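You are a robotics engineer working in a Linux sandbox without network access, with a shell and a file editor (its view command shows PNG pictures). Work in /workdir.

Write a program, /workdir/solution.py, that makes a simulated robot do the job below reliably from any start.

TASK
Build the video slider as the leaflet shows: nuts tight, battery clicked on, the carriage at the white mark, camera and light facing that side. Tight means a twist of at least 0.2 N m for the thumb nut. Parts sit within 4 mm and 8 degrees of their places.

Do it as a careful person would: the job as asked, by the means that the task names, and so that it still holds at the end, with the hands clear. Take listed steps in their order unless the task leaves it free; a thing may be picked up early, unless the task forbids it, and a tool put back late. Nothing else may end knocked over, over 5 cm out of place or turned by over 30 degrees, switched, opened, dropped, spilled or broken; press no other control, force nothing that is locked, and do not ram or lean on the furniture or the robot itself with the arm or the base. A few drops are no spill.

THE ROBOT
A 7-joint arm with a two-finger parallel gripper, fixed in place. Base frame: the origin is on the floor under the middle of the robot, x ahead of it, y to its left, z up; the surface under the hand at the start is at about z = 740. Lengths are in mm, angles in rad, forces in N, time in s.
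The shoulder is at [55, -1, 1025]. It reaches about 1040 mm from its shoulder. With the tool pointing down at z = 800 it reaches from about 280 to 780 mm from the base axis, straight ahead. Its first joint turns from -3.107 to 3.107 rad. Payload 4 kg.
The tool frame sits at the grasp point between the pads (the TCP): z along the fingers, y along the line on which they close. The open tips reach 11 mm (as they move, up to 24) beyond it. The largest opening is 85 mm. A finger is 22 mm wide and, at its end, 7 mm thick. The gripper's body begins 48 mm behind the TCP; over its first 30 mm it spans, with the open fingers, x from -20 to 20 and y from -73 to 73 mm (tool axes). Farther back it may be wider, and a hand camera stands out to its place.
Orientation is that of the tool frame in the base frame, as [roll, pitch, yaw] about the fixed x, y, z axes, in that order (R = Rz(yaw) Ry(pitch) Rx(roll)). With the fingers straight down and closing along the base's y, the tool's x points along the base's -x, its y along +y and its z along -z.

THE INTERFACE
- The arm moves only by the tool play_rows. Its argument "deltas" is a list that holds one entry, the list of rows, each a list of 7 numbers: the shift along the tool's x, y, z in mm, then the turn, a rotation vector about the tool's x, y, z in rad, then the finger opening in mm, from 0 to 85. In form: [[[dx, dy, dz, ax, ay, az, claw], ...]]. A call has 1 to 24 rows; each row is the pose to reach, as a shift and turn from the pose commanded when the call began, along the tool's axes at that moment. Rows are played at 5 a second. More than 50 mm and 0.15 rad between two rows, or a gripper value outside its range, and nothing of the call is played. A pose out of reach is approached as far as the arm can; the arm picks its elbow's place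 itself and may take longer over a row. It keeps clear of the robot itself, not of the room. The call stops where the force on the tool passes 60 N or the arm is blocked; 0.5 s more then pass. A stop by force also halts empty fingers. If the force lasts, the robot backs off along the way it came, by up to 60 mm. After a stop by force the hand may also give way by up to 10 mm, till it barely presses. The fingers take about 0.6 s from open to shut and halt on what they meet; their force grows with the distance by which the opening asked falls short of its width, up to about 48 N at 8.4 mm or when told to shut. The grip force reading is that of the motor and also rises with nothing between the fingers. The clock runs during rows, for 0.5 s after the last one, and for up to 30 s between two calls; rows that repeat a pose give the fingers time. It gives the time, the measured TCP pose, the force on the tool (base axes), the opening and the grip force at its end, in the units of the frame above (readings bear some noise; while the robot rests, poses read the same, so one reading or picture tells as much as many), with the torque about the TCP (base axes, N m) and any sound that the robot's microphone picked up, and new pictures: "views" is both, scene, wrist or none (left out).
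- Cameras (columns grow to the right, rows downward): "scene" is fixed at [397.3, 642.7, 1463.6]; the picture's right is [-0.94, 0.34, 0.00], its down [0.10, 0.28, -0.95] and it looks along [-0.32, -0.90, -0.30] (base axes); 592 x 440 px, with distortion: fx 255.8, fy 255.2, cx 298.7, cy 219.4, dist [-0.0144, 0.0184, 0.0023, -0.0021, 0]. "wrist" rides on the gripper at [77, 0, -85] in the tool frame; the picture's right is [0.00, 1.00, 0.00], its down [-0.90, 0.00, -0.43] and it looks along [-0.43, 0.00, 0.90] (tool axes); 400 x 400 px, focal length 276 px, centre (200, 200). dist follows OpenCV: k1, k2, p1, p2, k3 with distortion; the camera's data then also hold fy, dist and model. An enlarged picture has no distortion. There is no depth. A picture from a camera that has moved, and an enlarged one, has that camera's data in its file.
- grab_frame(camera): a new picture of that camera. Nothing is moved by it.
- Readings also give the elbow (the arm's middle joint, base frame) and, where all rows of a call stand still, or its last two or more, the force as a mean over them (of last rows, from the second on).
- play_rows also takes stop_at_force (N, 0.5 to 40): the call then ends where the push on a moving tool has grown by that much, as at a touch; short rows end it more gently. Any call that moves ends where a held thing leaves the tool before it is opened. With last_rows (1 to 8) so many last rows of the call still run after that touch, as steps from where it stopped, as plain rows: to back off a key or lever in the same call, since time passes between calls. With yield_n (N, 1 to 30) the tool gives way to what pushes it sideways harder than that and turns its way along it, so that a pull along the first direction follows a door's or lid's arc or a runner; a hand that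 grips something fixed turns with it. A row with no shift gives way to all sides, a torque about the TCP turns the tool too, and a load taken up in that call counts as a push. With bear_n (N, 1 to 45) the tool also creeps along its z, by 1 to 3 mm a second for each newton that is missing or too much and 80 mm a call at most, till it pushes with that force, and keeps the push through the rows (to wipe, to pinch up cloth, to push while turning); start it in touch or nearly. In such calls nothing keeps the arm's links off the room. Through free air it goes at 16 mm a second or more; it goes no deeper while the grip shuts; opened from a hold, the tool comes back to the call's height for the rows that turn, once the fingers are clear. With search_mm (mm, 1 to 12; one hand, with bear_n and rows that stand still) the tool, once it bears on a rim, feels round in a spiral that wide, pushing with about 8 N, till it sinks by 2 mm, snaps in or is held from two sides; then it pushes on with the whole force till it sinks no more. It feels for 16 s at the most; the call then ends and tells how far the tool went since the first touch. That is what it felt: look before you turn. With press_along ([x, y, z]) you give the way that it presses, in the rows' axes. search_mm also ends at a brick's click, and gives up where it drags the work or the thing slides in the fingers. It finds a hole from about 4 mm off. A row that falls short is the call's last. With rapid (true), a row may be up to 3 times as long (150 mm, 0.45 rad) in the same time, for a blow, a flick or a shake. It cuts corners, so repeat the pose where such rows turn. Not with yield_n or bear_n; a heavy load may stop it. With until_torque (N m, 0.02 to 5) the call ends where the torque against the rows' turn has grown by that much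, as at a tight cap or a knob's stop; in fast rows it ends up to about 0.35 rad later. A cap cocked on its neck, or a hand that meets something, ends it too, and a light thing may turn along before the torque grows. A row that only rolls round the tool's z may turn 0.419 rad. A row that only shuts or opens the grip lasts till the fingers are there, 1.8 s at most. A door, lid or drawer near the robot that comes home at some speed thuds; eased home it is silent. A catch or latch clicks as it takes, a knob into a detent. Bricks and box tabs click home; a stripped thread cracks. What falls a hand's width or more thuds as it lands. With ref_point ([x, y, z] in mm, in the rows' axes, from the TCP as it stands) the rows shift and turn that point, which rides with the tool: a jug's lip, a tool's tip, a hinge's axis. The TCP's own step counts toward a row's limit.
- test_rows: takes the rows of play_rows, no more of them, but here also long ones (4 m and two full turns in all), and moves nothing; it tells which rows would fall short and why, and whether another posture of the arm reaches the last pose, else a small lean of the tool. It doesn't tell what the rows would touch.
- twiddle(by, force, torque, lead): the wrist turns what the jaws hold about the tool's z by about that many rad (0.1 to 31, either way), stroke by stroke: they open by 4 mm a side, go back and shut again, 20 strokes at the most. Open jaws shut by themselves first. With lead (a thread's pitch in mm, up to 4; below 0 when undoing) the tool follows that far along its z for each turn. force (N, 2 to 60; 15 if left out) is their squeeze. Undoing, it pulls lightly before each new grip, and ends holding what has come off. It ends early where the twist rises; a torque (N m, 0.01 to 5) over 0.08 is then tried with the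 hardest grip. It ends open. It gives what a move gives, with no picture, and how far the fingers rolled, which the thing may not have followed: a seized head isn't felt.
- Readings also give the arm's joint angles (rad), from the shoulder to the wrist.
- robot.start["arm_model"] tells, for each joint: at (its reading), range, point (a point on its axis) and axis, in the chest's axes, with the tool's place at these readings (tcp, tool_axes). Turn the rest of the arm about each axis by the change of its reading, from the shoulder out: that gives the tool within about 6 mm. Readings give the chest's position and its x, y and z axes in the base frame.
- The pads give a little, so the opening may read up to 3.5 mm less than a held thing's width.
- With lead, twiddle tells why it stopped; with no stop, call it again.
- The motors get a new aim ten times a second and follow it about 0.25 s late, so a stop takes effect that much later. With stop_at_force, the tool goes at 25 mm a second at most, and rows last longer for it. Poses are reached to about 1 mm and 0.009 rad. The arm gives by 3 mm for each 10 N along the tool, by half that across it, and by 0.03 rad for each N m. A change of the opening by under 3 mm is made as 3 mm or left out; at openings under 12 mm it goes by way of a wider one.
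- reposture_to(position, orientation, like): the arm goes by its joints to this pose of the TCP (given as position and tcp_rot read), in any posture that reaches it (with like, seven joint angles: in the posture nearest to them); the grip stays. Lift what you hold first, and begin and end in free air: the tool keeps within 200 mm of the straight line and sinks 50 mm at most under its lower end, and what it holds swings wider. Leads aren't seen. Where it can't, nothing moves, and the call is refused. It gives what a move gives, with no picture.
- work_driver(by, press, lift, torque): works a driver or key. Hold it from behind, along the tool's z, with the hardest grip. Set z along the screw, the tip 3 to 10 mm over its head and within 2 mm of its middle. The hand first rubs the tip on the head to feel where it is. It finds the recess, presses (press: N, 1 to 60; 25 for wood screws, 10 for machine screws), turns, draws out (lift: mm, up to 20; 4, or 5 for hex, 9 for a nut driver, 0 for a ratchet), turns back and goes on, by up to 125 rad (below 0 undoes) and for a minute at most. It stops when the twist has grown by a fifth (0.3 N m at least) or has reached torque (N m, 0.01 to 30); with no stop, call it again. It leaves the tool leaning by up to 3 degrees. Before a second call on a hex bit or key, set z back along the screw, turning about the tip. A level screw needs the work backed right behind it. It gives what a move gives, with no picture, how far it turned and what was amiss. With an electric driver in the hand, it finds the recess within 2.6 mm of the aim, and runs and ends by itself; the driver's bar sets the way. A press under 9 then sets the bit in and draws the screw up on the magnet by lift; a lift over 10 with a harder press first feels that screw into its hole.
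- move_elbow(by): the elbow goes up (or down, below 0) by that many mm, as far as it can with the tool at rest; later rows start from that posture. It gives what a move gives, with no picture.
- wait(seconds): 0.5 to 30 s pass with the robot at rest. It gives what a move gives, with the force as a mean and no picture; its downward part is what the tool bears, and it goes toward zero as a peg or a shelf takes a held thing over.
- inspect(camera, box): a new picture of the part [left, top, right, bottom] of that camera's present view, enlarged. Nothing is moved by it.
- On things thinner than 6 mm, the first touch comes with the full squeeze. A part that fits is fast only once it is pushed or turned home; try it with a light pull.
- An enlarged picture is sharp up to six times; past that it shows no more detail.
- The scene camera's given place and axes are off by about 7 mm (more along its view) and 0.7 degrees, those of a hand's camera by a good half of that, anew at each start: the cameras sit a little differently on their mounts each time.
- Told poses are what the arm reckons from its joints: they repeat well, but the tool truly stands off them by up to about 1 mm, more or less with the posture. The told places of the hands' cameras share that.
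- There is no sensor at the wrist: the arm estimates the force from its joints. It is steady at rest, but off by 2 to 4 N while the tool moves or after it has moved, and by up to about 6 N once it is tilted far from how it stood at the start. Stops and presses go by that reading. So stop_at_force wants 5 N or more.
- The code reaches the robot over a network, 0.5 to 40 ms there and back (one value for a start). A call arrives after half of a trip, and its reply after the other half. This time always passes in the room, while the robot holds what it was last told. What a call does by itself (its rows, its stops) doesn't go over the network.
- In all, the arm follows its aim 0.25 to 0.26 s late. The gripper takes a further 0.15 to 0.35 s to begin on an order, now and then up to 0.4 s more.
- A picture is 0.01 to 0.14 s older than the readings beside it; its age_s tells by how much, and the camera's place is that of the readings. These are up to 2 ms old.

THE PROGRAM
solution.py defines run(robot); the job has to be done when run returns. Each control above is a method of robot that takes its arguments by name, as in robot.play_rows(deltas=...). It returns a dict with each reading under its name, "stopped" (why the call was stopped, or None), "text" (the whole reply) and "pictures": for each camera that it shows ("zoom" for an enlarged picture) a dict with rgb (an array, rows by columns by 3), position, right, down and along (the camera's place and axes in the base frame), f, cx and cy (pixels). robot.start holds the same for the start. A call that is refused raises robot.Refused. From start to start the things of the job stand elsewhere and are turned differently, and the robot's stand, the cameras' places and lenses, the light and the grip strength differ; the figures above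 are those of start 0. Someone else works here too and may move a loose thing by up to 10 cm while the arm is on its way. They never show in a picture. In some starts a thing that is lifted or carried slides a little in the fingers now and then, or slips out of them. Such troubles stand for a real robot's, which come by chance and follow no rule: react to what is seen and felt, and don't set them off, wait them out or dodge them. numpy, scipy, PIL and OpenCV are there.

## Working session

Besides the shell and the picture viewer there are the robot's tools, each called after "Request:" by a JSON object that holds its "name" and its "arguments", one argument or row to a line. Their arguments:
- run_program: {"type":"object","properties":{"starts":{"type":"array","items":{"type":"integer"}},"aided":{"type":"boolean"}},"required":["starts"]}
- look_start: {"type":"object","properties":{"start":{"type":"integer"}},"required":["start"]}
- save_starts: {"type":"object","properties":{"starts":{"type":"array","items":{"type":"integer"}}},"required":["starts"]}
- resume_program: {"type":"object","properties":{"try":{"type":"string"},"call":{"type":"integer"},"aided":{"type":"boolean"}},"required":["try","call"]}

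Start 0 reads:
time: 0.0
position: [96.4, -453.5, 1038.9]
tcp_rot: [3.141, 0.0, 3.142]
wrist_force: [0.0, 0.0, 0.0]
torque: [0.0, 0.0, 0.0]
opening: 85.2
gripper_force: 0.1
joint angles: [-1.475, 0.361, 0.026, 1.435, -0.009, 1.347, -1.639]
elbow: [68.9, -148.7, 1418.1]
chest position: [-0.1, 0.0, 1024.8]
chest axes: [[1.0, -0.0002, 0.0], [0.0002, 1.0, 0.0], [0.0, 0.0, 1.0]]
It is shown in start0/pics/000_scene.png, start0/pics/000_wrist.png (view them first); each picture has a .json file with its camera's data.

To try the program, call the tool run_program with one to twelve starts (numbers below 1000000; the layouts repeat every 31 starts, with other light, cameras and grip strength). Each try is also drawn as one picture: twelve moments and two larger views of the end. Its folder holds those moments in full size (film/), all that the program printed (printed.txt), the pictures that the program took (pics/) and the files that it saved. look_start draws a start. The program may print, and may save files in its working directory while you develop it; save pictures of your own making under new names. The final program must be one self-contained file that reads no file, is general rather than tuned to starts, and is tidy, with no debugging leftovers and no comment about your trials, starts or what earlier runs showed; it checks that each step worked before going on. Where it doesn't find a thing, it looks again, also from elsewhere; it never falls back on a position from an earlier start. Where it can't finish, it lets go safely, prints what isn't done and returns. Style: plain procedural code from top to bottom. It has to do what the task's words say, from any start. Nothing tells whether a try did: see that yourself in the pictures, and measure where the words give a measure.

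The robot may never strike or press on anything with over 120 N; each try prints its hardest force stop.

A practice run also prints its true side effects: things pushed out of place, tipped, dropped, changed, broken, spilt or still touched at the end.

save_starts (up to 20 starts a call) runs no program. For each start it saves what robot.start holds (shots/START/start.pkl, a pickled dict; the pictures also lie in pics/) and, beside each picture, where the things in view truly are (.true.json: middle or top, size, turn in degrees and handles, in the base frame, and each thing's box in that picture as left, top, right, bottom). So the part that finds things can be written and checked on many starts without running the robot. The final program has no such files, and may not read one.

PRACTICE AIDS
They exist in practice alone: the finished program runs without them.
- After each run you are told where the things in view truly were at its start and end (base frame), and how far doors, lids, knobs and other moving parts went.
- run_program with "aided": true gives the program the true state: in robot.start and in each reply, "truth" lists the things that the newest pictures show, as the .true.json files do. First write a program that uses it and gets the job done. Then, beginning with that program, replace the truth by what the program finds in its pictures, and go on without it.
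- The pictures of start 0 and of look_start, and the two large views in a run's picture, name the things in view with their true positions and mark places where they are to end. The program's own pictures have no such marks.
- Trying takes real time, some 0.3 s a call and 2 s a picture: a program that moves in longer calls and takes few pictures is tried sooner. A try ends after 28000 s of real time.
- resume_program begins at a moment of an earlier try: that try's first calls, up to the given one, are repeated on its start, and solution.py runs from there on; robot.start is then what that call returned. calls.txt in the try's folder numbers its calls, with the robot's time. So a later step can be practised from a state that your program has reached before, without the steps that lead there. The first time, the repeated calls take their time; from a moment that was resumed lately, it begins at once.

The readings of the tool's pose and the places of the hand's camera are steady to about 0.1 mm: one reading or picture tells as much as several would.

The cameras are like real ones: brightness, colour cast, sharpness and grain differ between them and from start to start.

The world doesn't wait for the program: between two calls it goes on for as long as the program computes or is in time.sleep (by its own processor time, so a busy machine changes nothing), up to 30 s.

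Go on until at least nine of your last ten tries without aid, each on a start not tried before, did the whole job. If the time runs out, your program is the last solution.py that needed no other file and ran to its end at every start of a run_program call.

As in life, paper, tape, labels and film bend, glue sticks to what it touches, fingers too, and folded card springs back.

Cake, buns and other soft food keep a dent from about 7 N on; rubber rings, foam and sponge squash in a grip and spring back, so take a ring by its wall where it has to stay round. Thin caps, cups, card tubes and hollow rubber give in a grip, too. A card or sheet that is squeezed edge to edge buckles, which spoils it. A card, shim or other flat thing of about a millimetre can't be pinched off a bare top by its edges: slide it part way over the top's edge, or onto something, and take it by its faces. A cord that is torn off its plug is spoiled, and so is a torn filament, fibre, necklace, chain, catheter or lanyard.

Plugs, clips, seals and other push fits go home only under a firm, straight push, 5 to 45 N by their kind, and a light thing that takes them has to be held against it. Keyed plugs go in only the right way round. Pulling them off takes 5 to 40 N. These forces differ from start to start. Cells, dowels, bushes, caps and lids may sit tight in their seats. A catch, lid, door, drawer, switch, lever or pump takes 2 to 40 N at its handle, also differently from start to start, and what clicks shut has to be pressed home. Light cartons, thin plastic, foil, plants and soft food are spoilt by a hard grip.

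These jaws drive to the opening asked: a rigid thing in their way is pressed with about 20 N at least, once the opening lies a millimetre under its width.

```bash
cd /workdir; ls -laR . | head -50; cat start0/pics/*.json; nproc; free -g; python3 -V
```

```text
.:
total 16
drwxr-xr-x  4 agent agent 4096 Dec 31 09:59 .
drwxr-xr-x 22 root  root  4096 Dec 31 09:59 ..
drwxr-xr-x  2 agent agent 4096 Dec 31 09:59 pics
drwxr-xr-x  3 agent agent 4096 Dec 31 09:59 start0

./pics:
total 8
drwxr-xr-x 2 agent agent 4096 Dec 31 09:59 .
drwxr-xr-x 4 agent agent 4096 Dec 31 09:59 ..

./start0:
total 12
drwxr-xr-x 3 agent agent 4096 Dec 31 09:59 .
drwxr-xr-x 4 agent agent 4096 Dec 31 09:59 ..
drwxr-xr-x 2 agent agent 4096 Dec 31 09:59 pics

./start0/pics:
total 580
drwxr-xr-x 2 agent agent   4096 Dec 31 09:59 .
drwxr-xr-x 3 agent agent   4096 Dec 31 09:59 ..
-rw-r--r-- 1 agent agent    275 Jan  1  1970 000_scene.json
-rw-r--r-- 1 agent agent 356184 Jan  1  1970 000_scene.png
-rw-r--r-- 1 agent agent    191 Jan  1  1970 000_wrist.json
-rw-r--r-- 1 agent agent 218643 Jan  1  1970 000_wrist.png
{"position": [397.3, 642.7, 1463.6], "right": [-0.9407, 0.3392, 0.0], "down": [0.1026, 0.2846, -0.9531], "along": [-0.3233, -0.8966, -0.3026], "f": 255.8, "cx": 298.7, "cy": 219.4, "fy": 255.2, "dist": [-0.0144, 0.0184, 0.0023, -0.0021, 0], "model": "radial", "age_s": 0.066}{"position": [18.8, -456.0, 1123.6], "right": [0.0007, 1.0, 0.0015], "down": [0.9028, -0.0013, 0.4302], "along": [0.4302, 0.001, -0.9028], "f": 275.5, "cx": 200.0, "cy": 200.0, "age_s": 0.05}2
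               total        used        free      shared  buff/cache   available
Mem:               3           0           3           0           0           3
Swap:              0           0           0
Python 3.13.15
```

View /workdir/start0/pics/000_scene.png

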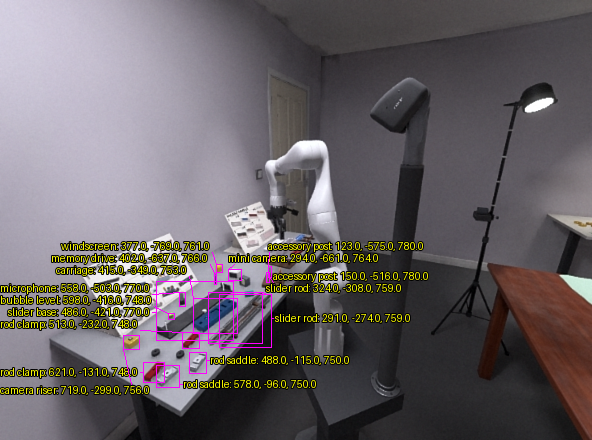

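View /workdir/start0/pics/000_wrist.png

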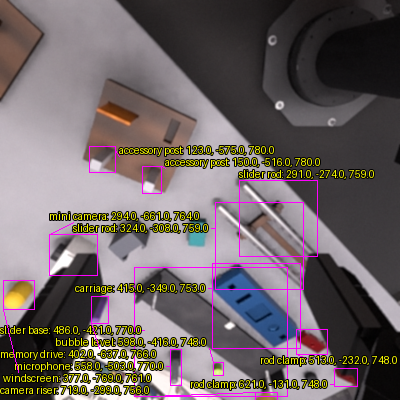

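Request:
{"name": "save_starts", "arguments": {
  "starts": [0,1,2,3,4,5,6,7,8,9,10,11,12,13,14,15,16,17,18,19]
}}

```text
shots/0: start.pkl, pics/000_scene.true.json, pics/000_wrist.true.json
shots/1: start.pkl, pics/000_scene.true.json, pics/000_wrist.true.json
shots/2: start.pkl, pics/000_scene.true.json, pics/000_wrist.true.json
shots/3: start.pkl, pics/000_scene.true.json, pics/000_wrist.true.json
shots/4: start.pkl, pics/000_scene.true.json, pics/000_wrist.true.json
shots/5: start.pkl, pics/000_scene.true.json, pics/000_wrist.true.json
shots/6: start.pkl, pics/000_scene.true.json, pics/000_wrist.true.json
shots/7: start.pkl, pics/000_scene.true.json, pics/000_wrist.true.json
shots/8: start.pkl, pics/000_scene.true.json, pics/000_wrist.true.json
shots/9: start.pkl, pics/000_scene.true.json, pics/000_wrist.true.json
shots/10: start.pkl, pics/000_scene.true.json, pics/000_wrist.true.json
shots/11: start.pkl, pics/000_scene.true.json, pics/000_wrist.true.json
shots/12: start.pkl, pics/000_scene.true.json, pics/000_wrist.true.json
shots/13: start.pkl, pics/000_scene.true.json, pics/000_wrist.true.json
shots/14: start.pkl, pics/000_scene.true.json, pics/000_wrist.true.json
shots/15: start.pkl, pics/000_scene.true.json, pics/000_wrist.true.json
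shots/16: start.pkl, pics/000_scene.true.json, pics/000_wrist.true.json
shots/17: start.pkl, pics/000_scene.true.json, pics/000_wrist.true.json
shots/18: start.pkl, pics/000_scene.true.json, pics/000_wrist.true.json
shots/19: start.pkl, pics/000_scene.true.json, pics/000_wrist.true.json
```

```bash
cd /workdir; ls -R shots/0; cat shots/0/pics/000_scene.true.json; echo; cat shots/0/pics/000_wrist.true.json; echo; python3 -c "
import pickle
d=pickle.load(open('shots/0/start.pkl','rb'))
for k,v in d.items():
    if k!='pictures': print(k,':',v)
print({k:{a:(b if a!='rgb' else b.shape) for a,b in v.items()} for k,v in d['pictures'].items()})
"; pip list 2>/dev/null
```

```text
shots/0:
pics
start.pkl

shots/0/pics:
000_scene.json
000_scene.png
000_scene.true.json
000_wrist.json
000_wrist.png
000_wrist.true.json
{"time_s": 0.0, "things": [{"name": "slider base", "centre": [486.0, -421.0, 770.0], "size": [356.0, 80.0, 60.0], "yaw": -137.0, "tilt": 0, "foot_top_z": [740.0, 800.0], "box": [156, 281, 233, 340]}, {"name": "rod saddle", "centre": [578.0, -96.0, 750.0], "size": [24.0, 59.0, 20.0], "yaw": -48.0, "tilt": 0, "foot_top_z": [740.0, 760.0], "box": [156, 365, 179, 387]}, {"name": "slider rod", "centre": [291.0, -274.0, 759.0], "size": [342.0, 15.0, 15.0], "yaw": -135.0, "tilt": 0, "foot_top_z": [752.0, 767.0], "box": [219, 294, 271, 347]}, {"name": "rod clamp", "centre": [513.0, -232.0, 748.0], "size": [24.0, 59.0, 16.0], "yaw": -38.0, "tilt": 0, "foot_top_z": [740.0, 756.0], "box": [182, 332, 199, 348]}, {"name": "rod saddle", "centre": [488.0, -115.0, 750.0], "size": [24.0, 59.0, 20.0], "yaw": 146.0, "tilt": 0, "foot_top_z": [740.0, 760.0], "box": [189, 352, 206, 373]}, {"name": "slider rod", "centre": [324.0, -308.0, 759.0], "size": [342.0, 15.0, 15.0], "yaw": -135.0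, "tilt": 0, "foot_top_z": [752.0, 767.0], "box": [208, 292, 262, 343]}, {"name": "rod clamp", "centre": [621.0, -131.0, 748.0], "size": [24.0, 59.0, 16.0], "yaw": 147.0, "tilt": 0, "foot_top_z": [740.0, 756.0], "box": [143, 362, 164, 382]}, {"name": "carriage", "centre": [415.0, -349.0, 753.0], "size": [190.0, 59.0, 26.0], "yaw": -140.0, "tilt": 0, "foot_top_z": [740.0, 766.0], "box": [193, 298, 237, 333]}, {"name": "bubble level", "centre": [598.0, -416.0, 748.0], "size": [20.0, 20.0, 16.0], "yaw": 23.0, "tilt": 0, "foot_top_z": [740.0, 756.0], "box": [168, 313, 174, 319]}, {"name": "camera riser", "centre": [719.0, -299.0, 756.0], "size": [36.0, 36.0, 32.0], "yaw": -44.0, "tilt": 0, "foot_top_z": [740.0, 772.0], "box": [123, 335, 139, 349]}, {"name": "mini camera", "centre": [294.0, -661.0, 764.0], "size": [58.0, 49.0, 48.0], "yaw": -38.0, "tilt": 0, "foot_top_z": [740.0, 788.0], "box": [228, 269, 241, 280]}, {"name": "accessory post", "centre": [150.0, -516.0, 780.0], "size": [12.0, 12.0, 70.0], "yaw": -115.0, "tilt": 0, "foot_top_z": [745.0, 815.0], "box": [266, 272, 269, 282]}, {"name": "accessory post", "centre": [123.0, -575.0, 780.0], "size": [12.0, 12.0, 70.0], "yaw": -115.0, "tilt": 0, "foot_top_z": [745.0, 815.0], "box": [268, 266, 271, 277]}, {"name": "memory drive", "centre": [402.0, -637.0, 766.0], "size": [10.0, 30.0, 52.0], "yaw": 178.0, "tilt": 0, "foot_top_z": [740.0, 792.0], "box": [214, 273, 216, 284]}, {"name": "microphone", "centre": [558.0, -503.0, 770.0], "size": [22.0, 22.0, 60.0], "yaw": 178.0, "tilt": 0, "foot_top_z": [740.0, 800.0], "box": [179, 292, 185, 306]}, {"name": "windscreen", "centre": [377.0, -769.0, 761.0], "size": [32.0, 31.0, 43.0], "yaw": -9.0, "tilt": 0, "foot_top_z": [740.0, 783.0], "box": [216, 264, 222, 272]}]}
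{"time_s": 0.0, "things": [{"name": "slider base", "centre": [486.0, -421.0, 770.0], "size": [356.0, 80.0, 60.0], "yaw": -137.0, "tilt": 0, "foot_top_z": [740.0, 800.0], "box": [134, 267, 287, 396]}, {"name": "rod saddle", "centre": [578.0, -96.0, 750.0], "size": [24.0, 59.0, 20.0], "yaw": -48.0, "tilt": 0, "foot_top_z": [740.0, 760.0]}, {"name": "slider rod", "centre": [291.0, -274.0, 759.0], "size": [342.0, 15.0, 15.0], "yaw": -135.0, "tilt": 0, "foot_top_z": [752.0, 767.0], "box": [239, 180, 317, 256]}, {"name": "rod clamp", "centre": [513.0, -232.0, 748.0], "size": [24.0, 59.0, 16.0], "yaw": -38.0, "tilt": 0, "foot_top_z": [740.0, 756.0], "box": [296, 329, 327, 354]}, {"name": "rod saddle", "centre": [488.0, -115.0, 750.0], "size": [24.0, 59.0, 20.0], "yaw": 146.0, "tilt": 0, "foot_top_z": [740.0, 760.0]}, {"name": "slider rod", "centre": [324.0, -308.0, 759.0], "size": [342.0, 15.0, 15.0], "yaw": -135.0, "tilt": 0, "foot_top_z": [752.0, 767.0], "box": [215, 202, 303, 289]}, {"name": "rod clamp", "centre": [621.0, -131.0, 748.0], "size": [24.0, 59.0, 16.0], "yaw": 147.0, "tilt": 0, "foot_top_z": [740.0, 756.0], "box": [334, 368, 357, 386]}, {"name": "carriage", "centre": [415.0, -349.0, 753.0], "size": [190.0, 59.0, 26.0], "yaw": -140.0, "tilt": 0, "foot_top_z": [740.0, 766.0], "box": [212, 263, 300, 348]}, {"name": "bubble level", "centre": [598.0, -416.0, 748.0], "size": [20.0, 20.0, 16.0], "yaw": 23.0, "tilt": 0, "foot_top_z": [740.0, 756.0], "box": [213, 362, 223, 375]}, {"name": "camera riser", "centre": [719.0, -299.0, 756.0], "size": [36.0, 36.0, 32.0], "yaw": -44.0, "tilt": 0, "foot_top_z": [740.0, 772.0], "box": [255, 392, 277, 400]}, {"name": "mini camera", "centre": [294.0, -661.0, 764.0], "size": [58.0, 49.0, 48.0], "yaw": -38.0, "tilt": 0, "foot_top_z":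 [740.0, 788.0], "box": [49, 234, 97, 275]}, {"name": "accessory post", "centre": [150.0, -516.0, 780.0], "size": [12.0, 12.0, 70.0], "yaw": -115.0, "tilt": 0, "foot_top_z": [745.0, 815.0], "box": [142, 166, 161, 193]}, {"name": "accessory post", "centre": [123.0, -575.0, 780.0], "size": [12.0, 12.0, 70.0], "yaw": -115.0, "tilt": 0, "foot_top_z": [745.0, 815.0], "box": [89, 146, 115, 172]}, {"name": "memory drive", "centre": [402.0, -637.0, 766.0], "size": [10.0, 30.0, 52.0], "yaw": 178.0, "tilt": 0, "foot_top_z": [740.0, 792.0], "box": [91, 296, 108, 323]}, {"name": "microphone", "centre": [558.0, -503.0, 770.0], "size": [22.0, 22.0, 60.0], "yaw": 178.0, "tilt": 0, "foot_top_z": [740.0, 800.0], "box": [170, 349, 181, 385]}, {"name": "windscreen", "centre": [377.0, -769.0, 761.0], "size": [32.0, 31.0, 43.0], "yaw": -9.0, "tilt": 0, "foot_top_z": [740.0, 783.0], "box": [3, 280, 34, 309]}]}
stopped : None
text : time: 0.0
position: [96.4, -453.5, 1038.9]
tcp_rot: [3.141, 0.0, 3.142]
wrist_force: [0.0, 0.0, 0.0]
torque: [0.0, 0.0, 0.0]
opening: 85.2
gripper_force: 0.1
joint angles: [-1.475, 0.361, 0.026, 1.435, -0.009, 1.347, -1.639]
elbow: [68.9, -148.7, 1418.1]
chest position: [-0.1, 0.0, 1024.8]
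chest axes: [[1.0, -0.0002, 0.0], [0.0002, 1.0, 0.0], [0.0, 0.0, 1.0]]
time : 0.0
position : [96.4, -453.5, 1038.9]
tcp_rot : [3.141, 0.0, 3.142]
wrist_force : [0.0, 0.0, 0.0]
torque : [0.0, 0.0, 0.0]
opening : 85.2
gripper_force : 0.1
joint angles : [-1.475, 0.361, 0.026, 1.435, -0.009, 1.347, -1.639]
elbow : [68.9, -148.7, 1418.1]
chest position : [-0.1, 0.0, 1024.8]
chest axes : [[1.0, -0.0002, 0.0], [0.0002, 1.0, 0.0], [0.0, 0.0, 1.0]]
arm_model : {'at': [-1.4755, 0.36076, 0.02601, 1.43449, -0.00925, 1.34687, -1.63956], 'range': [[-3.05433, 3.05433], [-2.19911, 2.19911], [-3.05433, 3.05433], [0.03491, 2.53073], [-3.05433, 3.05433], [-2.04204, 2.04204], [-3.05433, 3.05433]], 'point': [[60.0, 0.0, -128.4], [54.6, -0.5, 0.0], [55.4, -75.0, 196.8], [68.8, -148.5, 393.6], [89.1, -350.8, 347.2], [96.4, -453.8, 323.6], [96.6, -453.7, 156.2]], 'axis': [[0.0, 0.0, 1.0], [0.9955, 0.0952, 0.0], [-0.0336, 0.3514, -0.9356], [0.9974, 0.0709, -0.0092], [-0.0671, 0.9726, 0.2224], [0.9976, 0.0689, -0.0002], [0.0002, -0.0004, 1.0]], 'slides': [False, False, False, False, False, False, False], 'tcp': [96.5, -453.7, 14.1], 'tool_axes': [[-1.0, -0.0001, 0.0002], [-0.0001, 1.0, 0.0004], [-0.0002, 0.0004, -1.0]]}
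{'scene': {'position': array([ 397.3,  642.7, 1463.6]), 'right': array([-0.9407,  0.3392,  0.    ]), 'down': array([ 0.1026,  0.2846, -0.9531]), 'along': array([-0.3233, -0.8966, -0.3026]), 'f': 255.8, 'cx': 298.7, 'cy': 219.4, 'fy': 255.2, 'dist': array([-0.0144,  0.0184,  0.0023, -0.0021,  0.    ]), 'model': 'radial', 'age_s': 0.066, 'rgb': (440, 592, 3)}, 'wrist': {'position': array([  18.8, -456. , 1123.6]), 'right': array([7.0e-04, 1.0e+00, 1.5e-03]), 'down': array([ 0.9028, -0.0013,  0.4302]), 'along': array([ 0.4302,  0.001 , -0.9028]), 'f': 275.5, 'cx': 200.0, 'cy': 200.0, 'age_s': 0.05, 'rgb': (400, 400, 3)}}
```

```bash
cd /workdir; python3 -m pip list 2>/dev/null; python3 -c "
import numpy,scipy,cv2,PIL;print(numpy.__version__,scipy.__version__,cv2.__version__,PIL.__version__)"; which gcc g++ cc; mkdir -p tmp; cat > tmp/m.py <<'E'
import pickle,numpy as np,cv2
for cam,n,cols in(('scene',6,3),('wrist',20,5)):
    ims=[pickle.load(open(f'shots/{i}/start.pkl','rb'))['pictures'][cam]['rgb'] for i in range(n)]
    cv2.imwrite(f'tmp/{cam}.png',np.vstack([np.hstack(ims[i:i+cols]) for i in range(0,n,cols)])[...,::-1])
import json
for i in range(20):
    d=pickle.load(open(f'shots/{i}/start.pkl','rb'))
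    t=json.load(open(f'shots/{i}/pics/000_scene.true.json'))['things']
    print(i,d['position'],d['tcp_rot'],d['chest position'],d['pictures']['scene']['position'],len(t),[(x['centre'],x['yaw'],x['size']) for x in t if x['name']=='slider base'])
E
python3 tmp/m.py
```

```text
2.3.5 1.16.1 4.12.0 12.3.0
0 [96.4, -453.5, 1038.9] [3.141, 0.0, 3.142] [-0.1, 0.0, 1024.8] [ 397.3  642.7 1463.6] 16 [([486.0, -421.0, 770.0], -137.0, [356.0, 80.0, 60.0])]
1 [471.1, 271.7, 1061.9] [3.14, 0.0, -3.141] [0.0, 0.1, 1024.8] [ 223.6 -493.1 1303.5] 16 [([451.0, 414.0, 770.0], 133.0, [356.0, 80.0, 60.0])]
2 [180.7, -422.7, 1020.3] [-3.142, 0.0, -3.142] [0.1, 0.0, 1024.7] [ 401.4 -647.4 1458.4] 16 [([468.0, -450.0, 770.0], -133.0, [356.0, 80.0, 60.0])]
3 [108.9, -428.6, 990.9] [-3.142, 0.0, -3.141] [0.1, -0.1, 1024.6] [ 398.8 -498.9 1458. ] 16 [([450.0, -388.0, 770.0], -136.0, [356.0, 80.0, 60.0])]
4 [434.5, -308.3, 1027.0] [-3.14, 0.0, -3.141] [0.0, 0.0, 1024.8] [ 399.7 -647.  1298.4] 16 [([544.0, -493.0, 770.0], -132.0, [356.0, 80.0, 60.0])]
5 [184.9, -382.0, 1036.5] [-3.142, 0.0, -3.14] [-0.0, -0.2, 1024.7] [ 399.7 -646.5 1298.5] 16 [([499.0, -485.0, 770.0], -132.0, [356.0, 80.0, 60.0])]
6 [154.3, -433.6, 1048.9] [-3.14, 0.002, 3.14] [-0.1, 0.1, 1024.7] [ 399.1 -498.2 1458. ] 16 [([378.0, -488.0, 770.0], -134.0, [356.0, 80.0, 60.0])]
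7 [34.5, -447.2, 986.3] [-3.142, 0.0, 3.14] [0.0, 0.1, 1024.8] [ 398.8 -498.7 1458. ] 16 [([509.0, -474.0, 770.0], -135.0, [356.0, 80.0, 60.0])]
8 [490.3, -234.4, 992.0] [-3.141, 0.0, 3.14] [0.1, 0.1, 1024.9] [ 220.4 -499.8 1457.8] 16 [([474.0, -509.0, 770.0], -135.0, [356.0, 80.0, 60.0])]
9 [53.8, -440.5, 1006.8] [3.14, 0.0, 3.14] [-0.1, 0.1, 1024.8] [  53.4 -647.8 1458.9] 16 [([519.0, -416.0, 770.0], -137.0, [356.0, 80.0, 60.0])]
10 [445.4, -128.3, 1061.7] [3.141, 0.0, 3.142] [0.0, -0.0, 1024.9] [ 224.2  645.2 1460.9] 16 [([452.0, -449.0, 770.0], -134.0, [356.0, 80.0, 60.0])]
11 [534.7, -97.2, 1010.8] [-3.141, 0.0, 3.141] [-0.1, -0.0, 1024.7] [ 222.7 -647.8 1458.7] 16 [([491.0, -436.0, 770.0], -135.0, [356.0, 80.0, 60.0])]
12 [279.0, -356.8, 979.7] [3.141, 0.0, 3.141] [-0.2, -0.0, 1025.0] [ 223.  -648.3 1298.6] 16 [([509.0, -332.0, 770.0], -135.0, [356.0, 80.0, 60.0])]
13 [-7.2, -459.9, 1047.3] [-3.141, 0.0, -3.141] [0.1, 0.1, 1024.9] [ 398.8 -647.6 1458.3] 16 [([466.0, -432.0, 770.0], 49.0, [356.0, 80.0, 60.0])]
14 [341.1, -308.4, 1087.4] [-3.141, 0.0, -3.142] [-0.1, 0.1, 1024.6] [  54.3 -647.4 1299.5] 16 [([475.0, -431.0, 770.0], -134.0, [356.0, 80.0, 60.0])]
15 [-75.5, -368.9, 1077.2] [-3.142, -0.002, 3.14] [-0.0, -0.0, 1024.9] [ 399.4  493.9 1460.5] 16 [([418.0, -500.0, 770.0], -134.0, [356.0, 80.0, 60.0])]
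16 [292.9, -354.6, 1030.7] [-3.141, 0.0, -3.14] [-0.2, -0.0, 1024.7] [ 401.  -501.8 1458.1] 16 [([507.0, -492.0, 770.0], -143.0, [356.0, 80.0, 60.0])]
17 [470.5, -13.8, 1086.7] [3.141, 0.002, -3.141] [0.1, -0.1, 1024.9] [  52.  -645.3 1459.6] 16 [([509.0, -403.0, 770.0], -135.0, [356.0, 80.0, 60.0])]
18 [459.0, 32.7, 1085.7] [3.14, 0.0, -3.14] [-0.1, -0.0, 1024.9] [ 224.2 -647.3 1459.6] 16 [([588.0, -218.0, 770.0], -93.0, [356.0, 80.0, 60.0])]
19 [492.2, -86.1, 1083.9] [-3.142, 0.002, 3.142] [0.1, -0.1, 1024.6] [  54.  -646.7 1299.7] 16 [([500.0, -407.0, 770.0], -139.0, [356.0, 80.0, 60.0])]which: no gcc in (/usr/local/sbin:/usr/local/bin:/usr/sbin:/usr/bin:/sbin:/bin)
which: no g++ in (/usr/local/sbin:/usr/local/bin:/usr/sbin:/usr/bin:/sbin:/bin)
which: no cc in (/usr/local/sbin:/usr/local/bin:/usr/sbin:/usr/bin:/sbin:/bin)
```

View /workdir/tmp/scene.png

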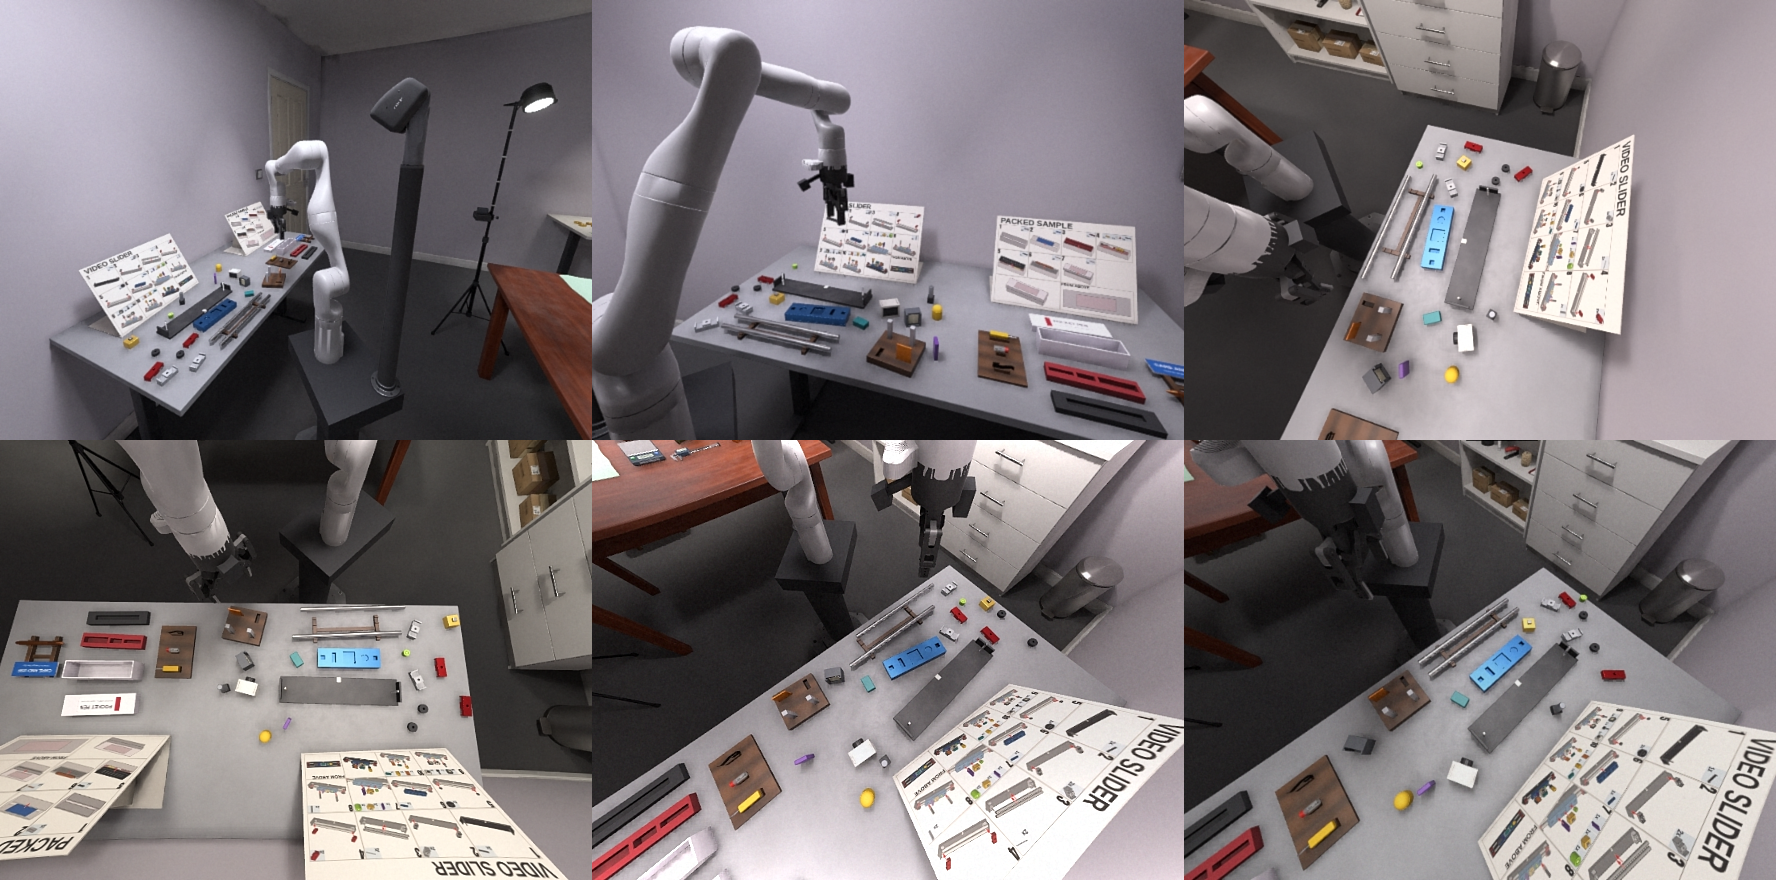

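View /workdir/tmp/wrist.png

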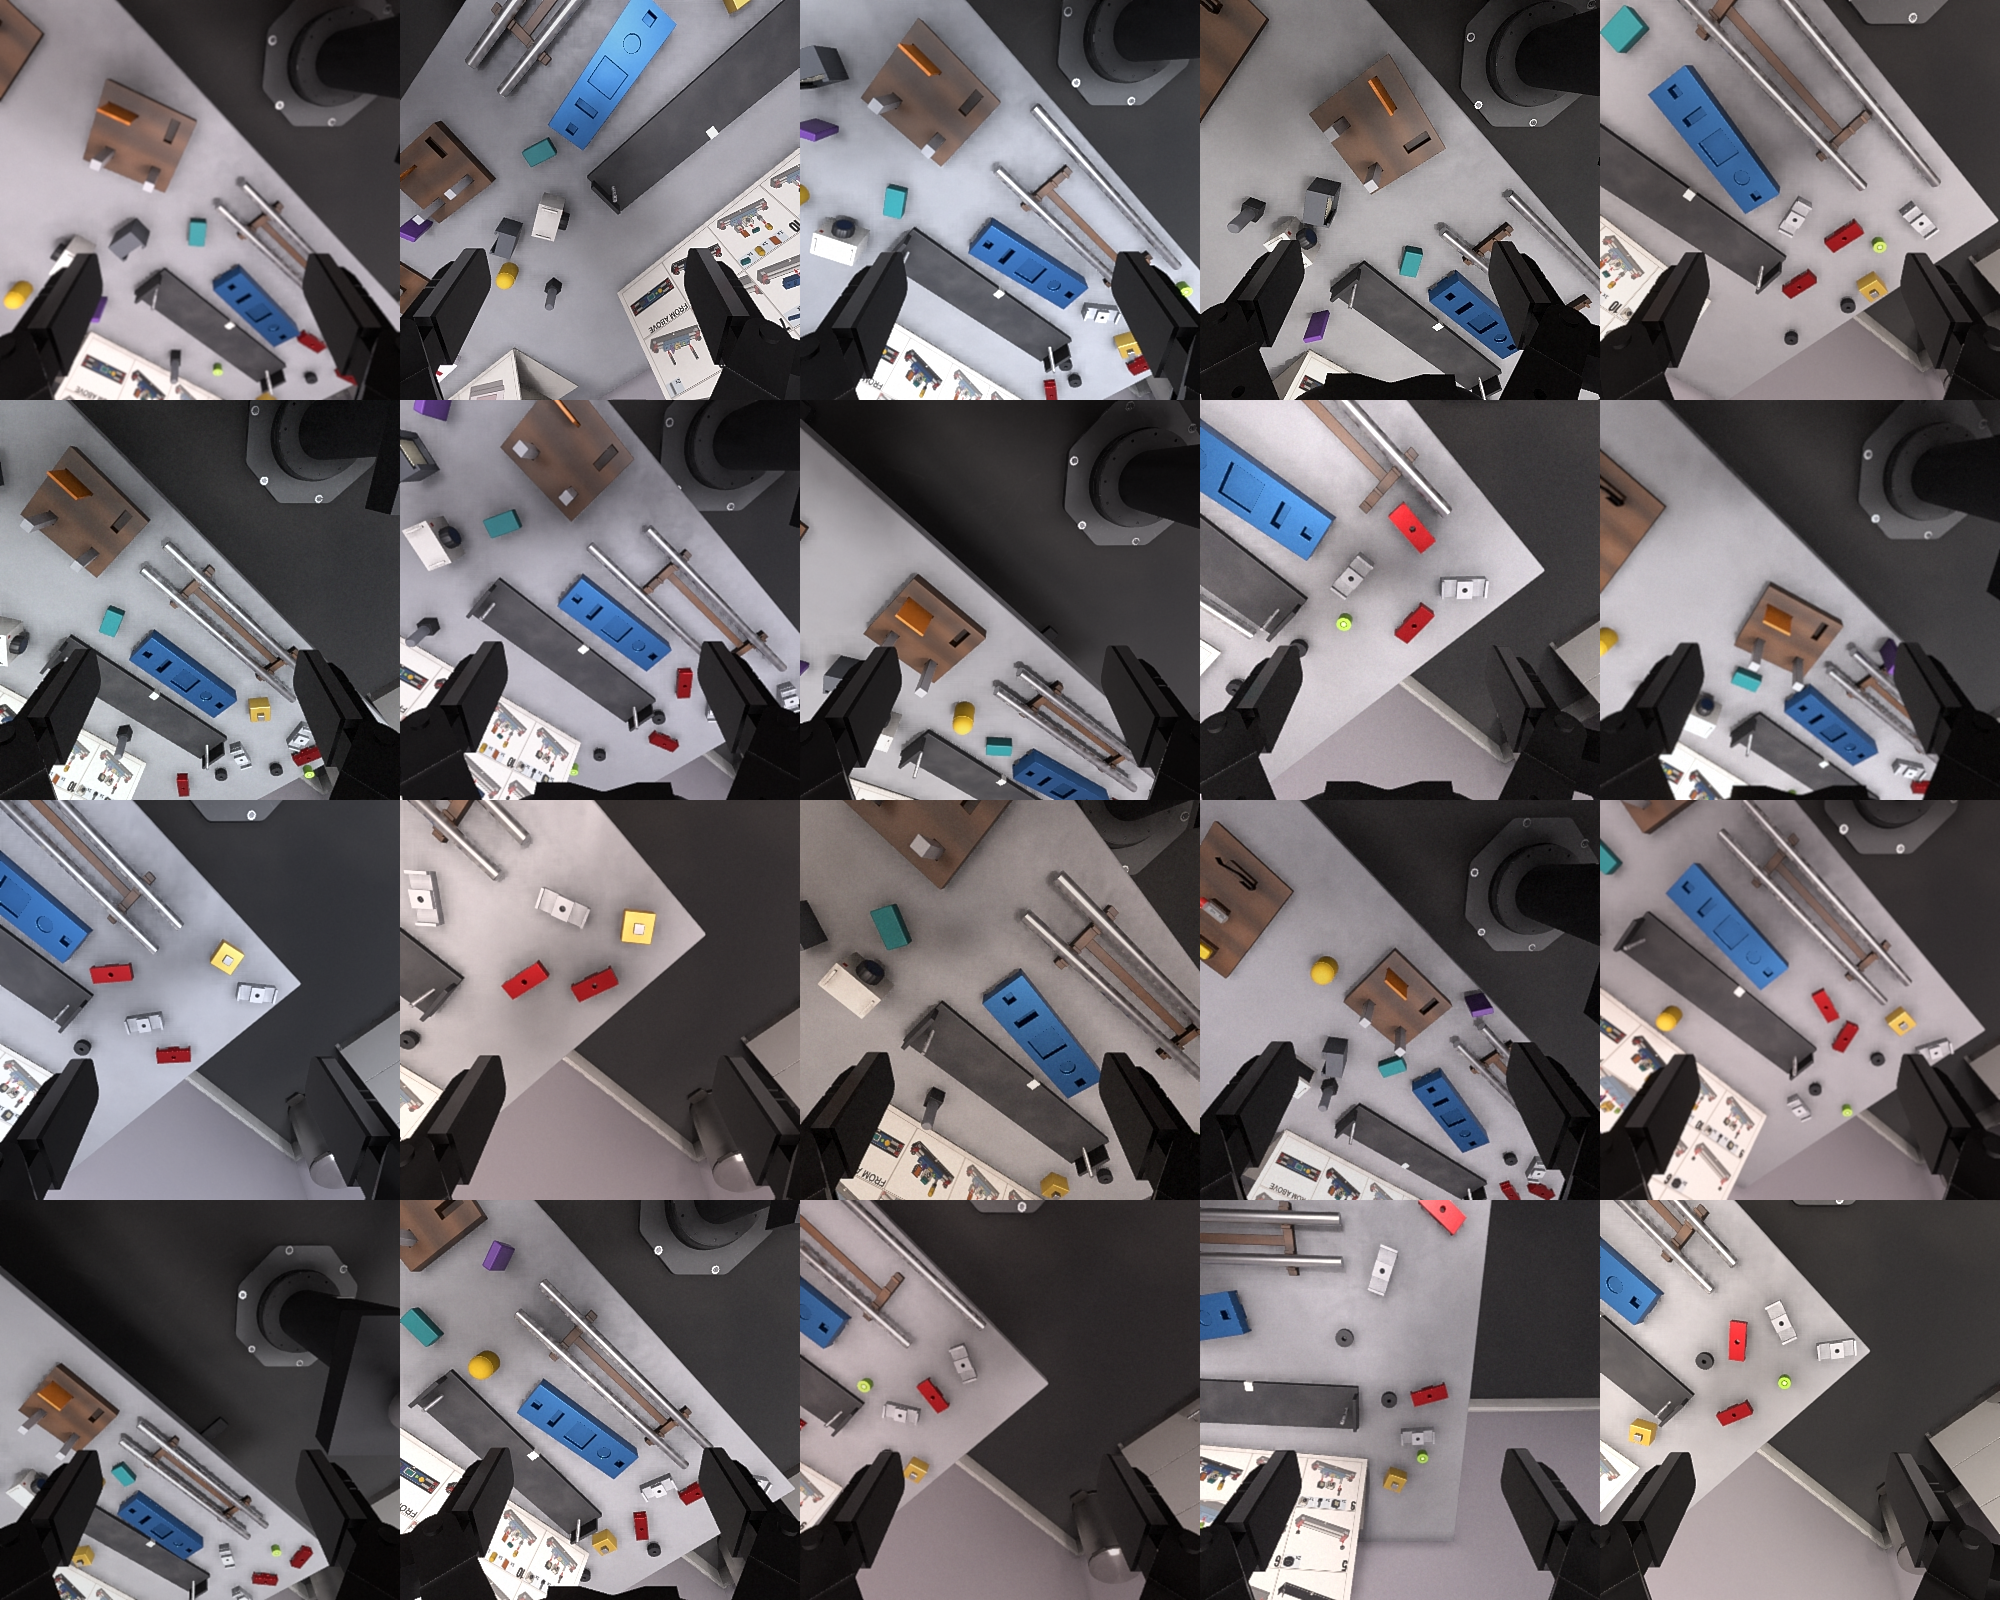

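```bash
cd /workdir; cat > solution.py <<'E'
import numpy as np, cv2, time
def run(robot):
    print(robot.start.get('truth'))
    for i,box in enumerate([[300,235,592,440],[300,280,400,380],[370,235,470,335],[440,260,540,360],[380,310,480,410],[330,340,430,440]]):
        t=time.time()
        r=robot.inspect(camera='scene',box=box)
        print(time.time()-t,r['text'], {k:(v if k!='rgb' else v.shape) for k,v in r['pictures']['zoom'].items()}, r.keys())
    r=robot.inspect(camera='wrist',box=[100,100,300,300])
    print(r['text'], {k:(v if k!='rgb' else v.shape) for k,v in r['pictures']['zoom'].items()})
    r=robot.inspect(camera='wrist',box=[0,0,400,400])
    print(r['text'], {k:(v if k!='rgb' else v.shape) for k,v in r['pictures']['zoom'].items()})
    r=robot.inspect(camera='wrist',box=[170,190,290,310])
    print(r['text'], {k:(v if k!='rgb' else v.shape) for k,v in r['pictures']['zoom'].items()})
    r=robot.grab_frame(camera='wrist')
    print(r['text'], {k:(v if k!='rgb' else v.shape) for k,v in r['pictures']['wrist'].items()})
E
```

```text
(no output)
```

Request:
{"name": "run_program", "arguments": {
  "starts": [4],
  "aided": true
}}

```text
start 4: the program ran to its end; ended at 0 s after 10 calls; force stops 0; side effects: none; picture: runs/002_start4/film.png
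truly, at the start (base frame, mm): slider base middle [544.0, -493.0, 770.0], turned -132.0 degrees; rod saddle middle [557.0, -319.0, 750.0], turned -121.0 degrees; slider rod middle [381.0, -237.0, 747.0], turned -136.0 degrees; rod clamp middle [591.0, -244.0, 748.0], turned 39.0 degrees; rod saddle middle [562.0, -133.0, 750.0], turned -44.0 degrees; slider rod middle [382.0, -343.0, 759.0], turned -136.0 degrees; rod clamp middle [689.0, -314.0, 748.0], turned -141.0 degrees; carriage middle [448.0, -416.0, 753.0], turned -148.0 degrees; bubble level middle [607.0, -188.0, 748.0], turned -161.0 degrees; camera riser middle [691.0, -190.0, 756.0], turned -50.0 degrees; mini camera middle [325.0, -684.0, 764.0], turned -142.0 degrees; accessory post middle [181.0, -574.0, 780.0], turned -140.0 degrees; accessory post middle [131.0, -616.0, 780.0], turned -140.0 degrees; memory drive middle [188.0, -716.0, 766.0], turned -58.0 degrees; microphone middle [386.0, -705.0, 770.0], turned 132.0 degrees; windscreen middle [353.0, -784.0, 761.0], turned -167.0 degrees
truly, at the end (base frame, mm): slider base middle [544.0, -493.0, 770.0], turned -132.0 degrees; rod saddle middle [557.0, -319.0, 750.0], turned -121.0 degrees; slider rod middle [381.0, -237.0, 747.0], turned -136.0 degrees; rod clamp middle [591.0, -244.0, 748.0], turned 39.0 degrees; rod saddle middle [562.0, -133.0, 750.0], turned -44.0 degrees; slider rod middle [382.0, -343.0, 759.0], turned -136.0 degrees; rod clamp middle [689.0, -314.0, 748.0], turned -141.0 degrees; carriage middle [448.0, -416.0, 753.0], turned -148.0 degrees; bubble level middle [607.0, -188.0, 748.0], turned -161.0 degrees; camera riser middle [691.0, -190.0, 756.0], turned -50.0 degrees; mini camera middle [325.0, -684.0,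 764.0], turned -142.0 degrees; accessory post middle [181.0, -574.0, 780.0], turned -140.0 degrees; accessory post middle [131.0, -616.0, 780.0], turned -140.0 degrees; memory drive middle [188.0, -716.0, 766.0], turned -58.0 degrees; microphone middle [386.0, -705.0, 770.0], turned 132.0 degrees; windscreen middle [353.0, -784.0, 761.0], turned -167.0 degrees
f its own', 'truth', 'pictures'])
0.2526228427886963 4.43 times; it has an f, cx and cy of its own {'position': array([ 399.7, -647. , 1298.4]), 'right': array([0.9965, 0.0841, 0.    ]), 'down': array([ 0.0782, -0.9267, -0.3677]), 'along': array([-0.0309,  0.3664, -0.93  ]), 'f': 870.5, 'cx': -543.0, 'cy': -174.5, 'age_s': 0.033, 'rgb': (444, 592, 3)} dict_keys(['stopped', 'text', '4.43 times; it has an f, cx and cy of its own', 'truth', 'pictures'])
0.24210143089294434 4.49 times; it has an f, cx and cy of its own {'position': array([ 399.7, -647. , 1298.4]), 'right': array([0.9965, 0.0841, 0.    ]), 'down': array([ 0.0782, -0.9267, -0.3677]), 'along': array([-0.0309,  0.3664, -0.93  ]), 'f': 883.9, 'cx': -292.9, 'cy': -404.3, 'age_s': 0.02, 'rgb': (444, 592, 3)} dict_keys(['stopped', 'text', '4.49 times; it has an f, cx and cy of its own', 'truth', 'pictures'])
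0.24244022369384766 4.59 times; it has an f, cx and cy of its own {'position': array([ 399.7, -647. , 1298.4]), 'right': array([0.9965, 0.0841, 0.    ]), 'down': array([ 0.0782, -0.9267, -0.3677]), 'along': array([-0.0309,  0.3664, -0.93  ]), 'f': 902.1, 'cx': -77.5, 'cy': -552.0, 'age_s': 0.016, 'rgb': (444, 592, 3)} dict_keys(['stopped', 'text', '4.59 times; it has an f, cx and cy of its own', 'truth', 'pictures'])
2.00 times; it has an f, cx and cy of its own {'position': array([ 356.3, -309.9, 1111.5]), 'right': array([ 3.0e-04,  1.0e+00, -1.7e-03]), 'down': array([9.033e-01, 5.000e-04, 4.291e-01]), 'along': array([ 0.4291, -0.0017, -0.9033]), 'f': 550.9, 'cx': 200.0, 'cy': 200.0, 'age_s': 0.019, 'rgb': (400, 400, 3)}
1.00 times; it has an f, cx and cy of its own {'position': array([ 356.4, -309.9, 1111.5]), 'right': array([ 3.0e-04,  1.0e+00, -1.7e-03]), 'down': array([9.033e-01, 5.000e-04, 4.291e-01]), 'along': array([ 0.4291, -0.0017, -0.9033]), 'f': 275.5, 'cx': 200.0, 'cy': 200.0, 'age_s': 0.026, 'rgb': (400, 400, 3)}
3.33 times; it has an f, cx and cy of its own {'position': array([ 356.4, -309.9, 1111.5]), 'right': array([ 3.0e-04,  1.0e+00, -1.7e-03]), 'down': array([9.033e-01, 5.000e-04, 4.292e-01]), 'along': array([ 0.4292, -0.0017, -0.9033]), 'f': 918.2, 'cx': 100.0, 'cy': 33.3, 'age_s': 0.046, 'rgb': (400, 400, 3)}
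taken {'position': array([ 356.4, -309.9, 1111.5]), 'right': array([ 3.0e-04,  1.0e+00, -1.7e-03]), 'down': array([9.032e-01, 5.000e-04, 4.292e-01]), 'along': array([ 0.4292, -0.0017, -0.9032]), 'f': 275.5, 'cx': 200.0, 'cy': 200.0, 'age_s': 0.042, 'rgb': (400, 400, 3)}
```

```bash
cd /workdir; ls -R runs | head -60; head -c 5000 runs/002_start4/printed.txt; cat runs/002_start4/calls.txt
```

```text
runs:
002_start4

runs/002_start4:
calls.txt
film
film.png
pics
printed.txt
solution.py

runs/002_start4/film:
00_0s.png
01_0s.png
02_0s.png
03_0s.png
04_0s.png
05_0s.png
06_0s.png
07_0s.png
08_0s.png
09_0s.png
10_0s.png
11_0s.png

runs/002_start4/pics:
000_scene.json
000_scene.png
000_wrist.json
000_wrist.png
001_zoom.json
001_zoom.png
002_zoom.json
002_zoom.png
003_zoom.json
003_zoom.png
004_zoom.json
004_zoom.png
005_zoom.json
005_zoom.png
006_zoom.json
006_zoom.png
007_zoom.json
007_zoom.png
008_zoom.json
008_zoom.png
009_zoom.json
009_zoom.png
010_wrist.json
010_wrist.png
[{'name': 'slider base', 'centre': [544.0, -493.0, 770.0], 'size': [356.0, 80.0, 60.0], 'yaw': -132.0, 'tilt': 0, 'foot_top_z': [740.0, 800.0]}, {'name': 'rod saddle', 'centre': [557.0, -319.0, 750.0], 'size': [24.0, 59.0, 20.0], 'yaw': -121.0, 'tilt': 0, 'foot_top_z': [740.0, 760.0]}, {'name': 'slider rod', 'centre': [381.0, -237.0, 747.0], 'size': [342.0, 15.0, 15.0], 'yaw': -136.0, 'tilt': 0, 'foot_top_z': [740.0, 755.0]}, {'name': 'rod clamp', 'centre': [591.0, -244.0, 748.0], 'size': [24.0, 59.0, 16.0], 'yaw': 39.0, 'tilt': 0, 'foot_top_z': [740.0, 756.0]}, {'name': 'rod saddle', 'centre': [562.0, -133.0, 750.0], 'size': [24.0, 59.0, 20.0], 'yaw': -44.0, 'tilt': 0, 'foot_top_z': [740.0, 760.0]}, {'name': 'slider rod', 'centre': [382.0, -343.0, 759.0], 'size': [342.0, 15.0, 15.0], 'yaw': -136.0, 'tilt':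 0, 'foot_top_z': [752.0, 767.0]}, {'name': 'rod clamp', 'centre': [689.0, -314.0, 748.0], 'size': [24.0, 59.0, 16.0], 'yaw': -141.0, 'tilt': 0, 'foot_top_z': [740.0, 756.0]}, {'name': 'carriage', 'centre': [448.0, -416.0, 753.0], 'size': [190.0, 59.0, 26.0], 'yaw': -148.0, 'tilt': 0, 'foot_top_z': [740.0, 766.0]}, {'name': 'bubble level', 'centre': [607.0, -188.0, 748.0], 'size': [20.0, 20.0, 16.0], 'yaw': -161.0, 'tilt': 0, 'foot_top_z': [740.0, 756.0]}, {'name': 'camera riser', 'centre': [691.0, -190.0, 756.0], 'size': [36.0, 36.0, 32.0], 'yaw': -50.0, 'tilt': 0, 'foot_top_z': [740.0, 772.0]}, {'name': 'mini camera', 'centre': [325.0, -684.0, 764.0], 'size': [58.0, 49.0, 48.0], 'yaw': -142.0, 'tilt': 0, 'foot_top_z': [740.0, 788.0]}, {'name': 'accessory post', 'centre': [181.0, -574.0, 780.0], 'size': [12.0, 12.0, 70.0], 'yaw': -140.0, 'tilt': 0, 'foot_top_z': [745.0, 815.0]}, {'name': 'accessory post', 'centre': [131.0, -616.0, 780.0], 'size': [12.0, 12.0, 70.0], 'yaw': -140.0, 'tilt': 0, 'foot_top_z': [745.0, 815.0]}, {'name': 'memory drive', 'centre': [188.0, -716.0, 766.0], 'size': [10.0, 30.0, 52.0], 'yaw': -58.0, 'tilt': 0, 'foot_top_z': [740.0, 792.0]}, {'name': 'microphone', 'centre': [386.0, -705.0, 770.0], 'size': [22.0, 22.0, 60.0], 'yaw': 132.0, 'tilt': 0, 'foot_top_z': [740.0, 800.0]}, {'name': 'windscreen', 'centre': [353.0, -784.0, 761.0], 'size': [32.0, 31.0, 43.0], 'yaw': -167.0, 'tilt': 0, 'foot_top_z': [740.0, 783.0]}]
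0.3889186382293701 2.11 times; it has an f, cx and cy of its own {'position': array([ 399.7, -647. , 1298.4]), 'right': array([0.9965, 0.0841, 0.    ]), 'down': array([ 0.0782, -0.9267, -0.3677]), 'along': array([-0.0309,  0.3664, -0.93  ]), 'f': 414.8, 'cx': -2.8, 'cy': -20.3, 'age_s': 0.033, 'rgb': (444, 592, 3)} dict_keys(['stopped', 'text', '2.11 times; it has an f, cx and cy of its own', 'truth', 'pictures'])
0.2995638847351074 4.46 times; it has an f, cx and cy of its own {'position': array([ 399.7, -647. , 1298.4]), 'right': array([0.9965, 0.0841, 0.    ]), 'down': array([ 0.0782, -0.9267, -0.3677]), 'along': array([-0.0309,  0.3664, -0.93  ]), 'f': 877.5, 'cx': 65.9, 'cy': -270.8, 'age_s': 0.03, 'rgb': (444, 592, 3)} dict_keys(['stopped', 'text', '4.46 times; it has an f, cx and cy of its own', 'truth', 'pictures'])
0.2682363986968994 4.42 times; it has an f, cx and cy of its own {'position': array([ 399.7, -647. , 1298.4]), 'right': array([0.9965, 0.0841, 0.    ]), 'down': array([ 0.0782, -0.9267, -0.3677]), 'along': array([-0.0309,  0.3664, -0.93  ]), 'f': 869.1, 'cx': -242.5, 'cy': -67.7, 'age_s': 0.027, 'rgb': (444, 592, 3)} dict_keys(['stopped', 'text', '4.42 times; it has an f, cx and cy of its own', 'truth', 'pictures'])
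0.2526228427886963 4.43 times; it has an f, cx and cy of its own {'position': array([ 399.7, -647. , 1298.4]), 'right': array([0.9965, 0.0841, 0.    ]), 'down': array([ 0.0782, -0.9267, -0.3677]), 'along': array([-0.0309,  0.3664, -0.93  ]), 'f': 870.5, 'cx': -543.0, 'cy': -174.5, 'age_s': 0.033, 'rgb': (444, 592, 3)} dict_keys(['stopped', 'text', '4.43 times; it has an f, cx and cy of its own', 'truth', 'pictures'])
0.24210143089294434 4.49 times; it has an f, cx and cy of its own {'position': array([ 399.7, -647. , 1298.4]), 'right': array([0.9965, 0.0841, 0.    ]), 'down': array([ 0.0782, -0.9267, -0.3677]), 'along': array([-0.0309,  0.3664, -0.93  ]), 'f': 883.9, 'cx': -292.9, 'cy': -404.3, 'age_s': 0.02, 'rgb': (444, 592, 3)} dict_keys(['stopped', 'text', '4.49 times; it has an f, cx and cy of its own', 'truth', 'pictures'])
0.24244022369384766 4.59 times; it has an f, cx and cy of its own {'position': array([ 399.7, -647. , 1298.4]), 'right': array([0.9965, 0.0841, 0.    ]), 'down': array([ 0.0782, -0.9267, -0.3677]), 'along': array([-0.0309,  0.3664, -0.93  ]), 'f': 902.1, 'cx': -77.5, 'cy': -552.0, 'age_s': 0.016, 'rgb': (444, 592, 3)} dict_keys(['stopped', 'text', '4.59 times; it has an f, cx and cy of its own', 'truth', 'pictures'])
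2.00 times; it has an f, cx and cy of its own {'position': array([ 356.3, -309.9, 1111.5]), 'right': array([ 3.0e-04,  1.0e+00, -1.7e-03]), 'down': array([9.033e-01, 5.000e-04, 4.291e-01]), 'along':1 0.0 s inspect
2 0.1 s inspect
3 0.1 s inspect
4 0.1 s inspect
5 0.2 s inspect
6 0.2 s inspect
7 0.2 s inspect
8 0.3 s inspect
9 0.3 s inspect
10 0.3 s grab_frame
```

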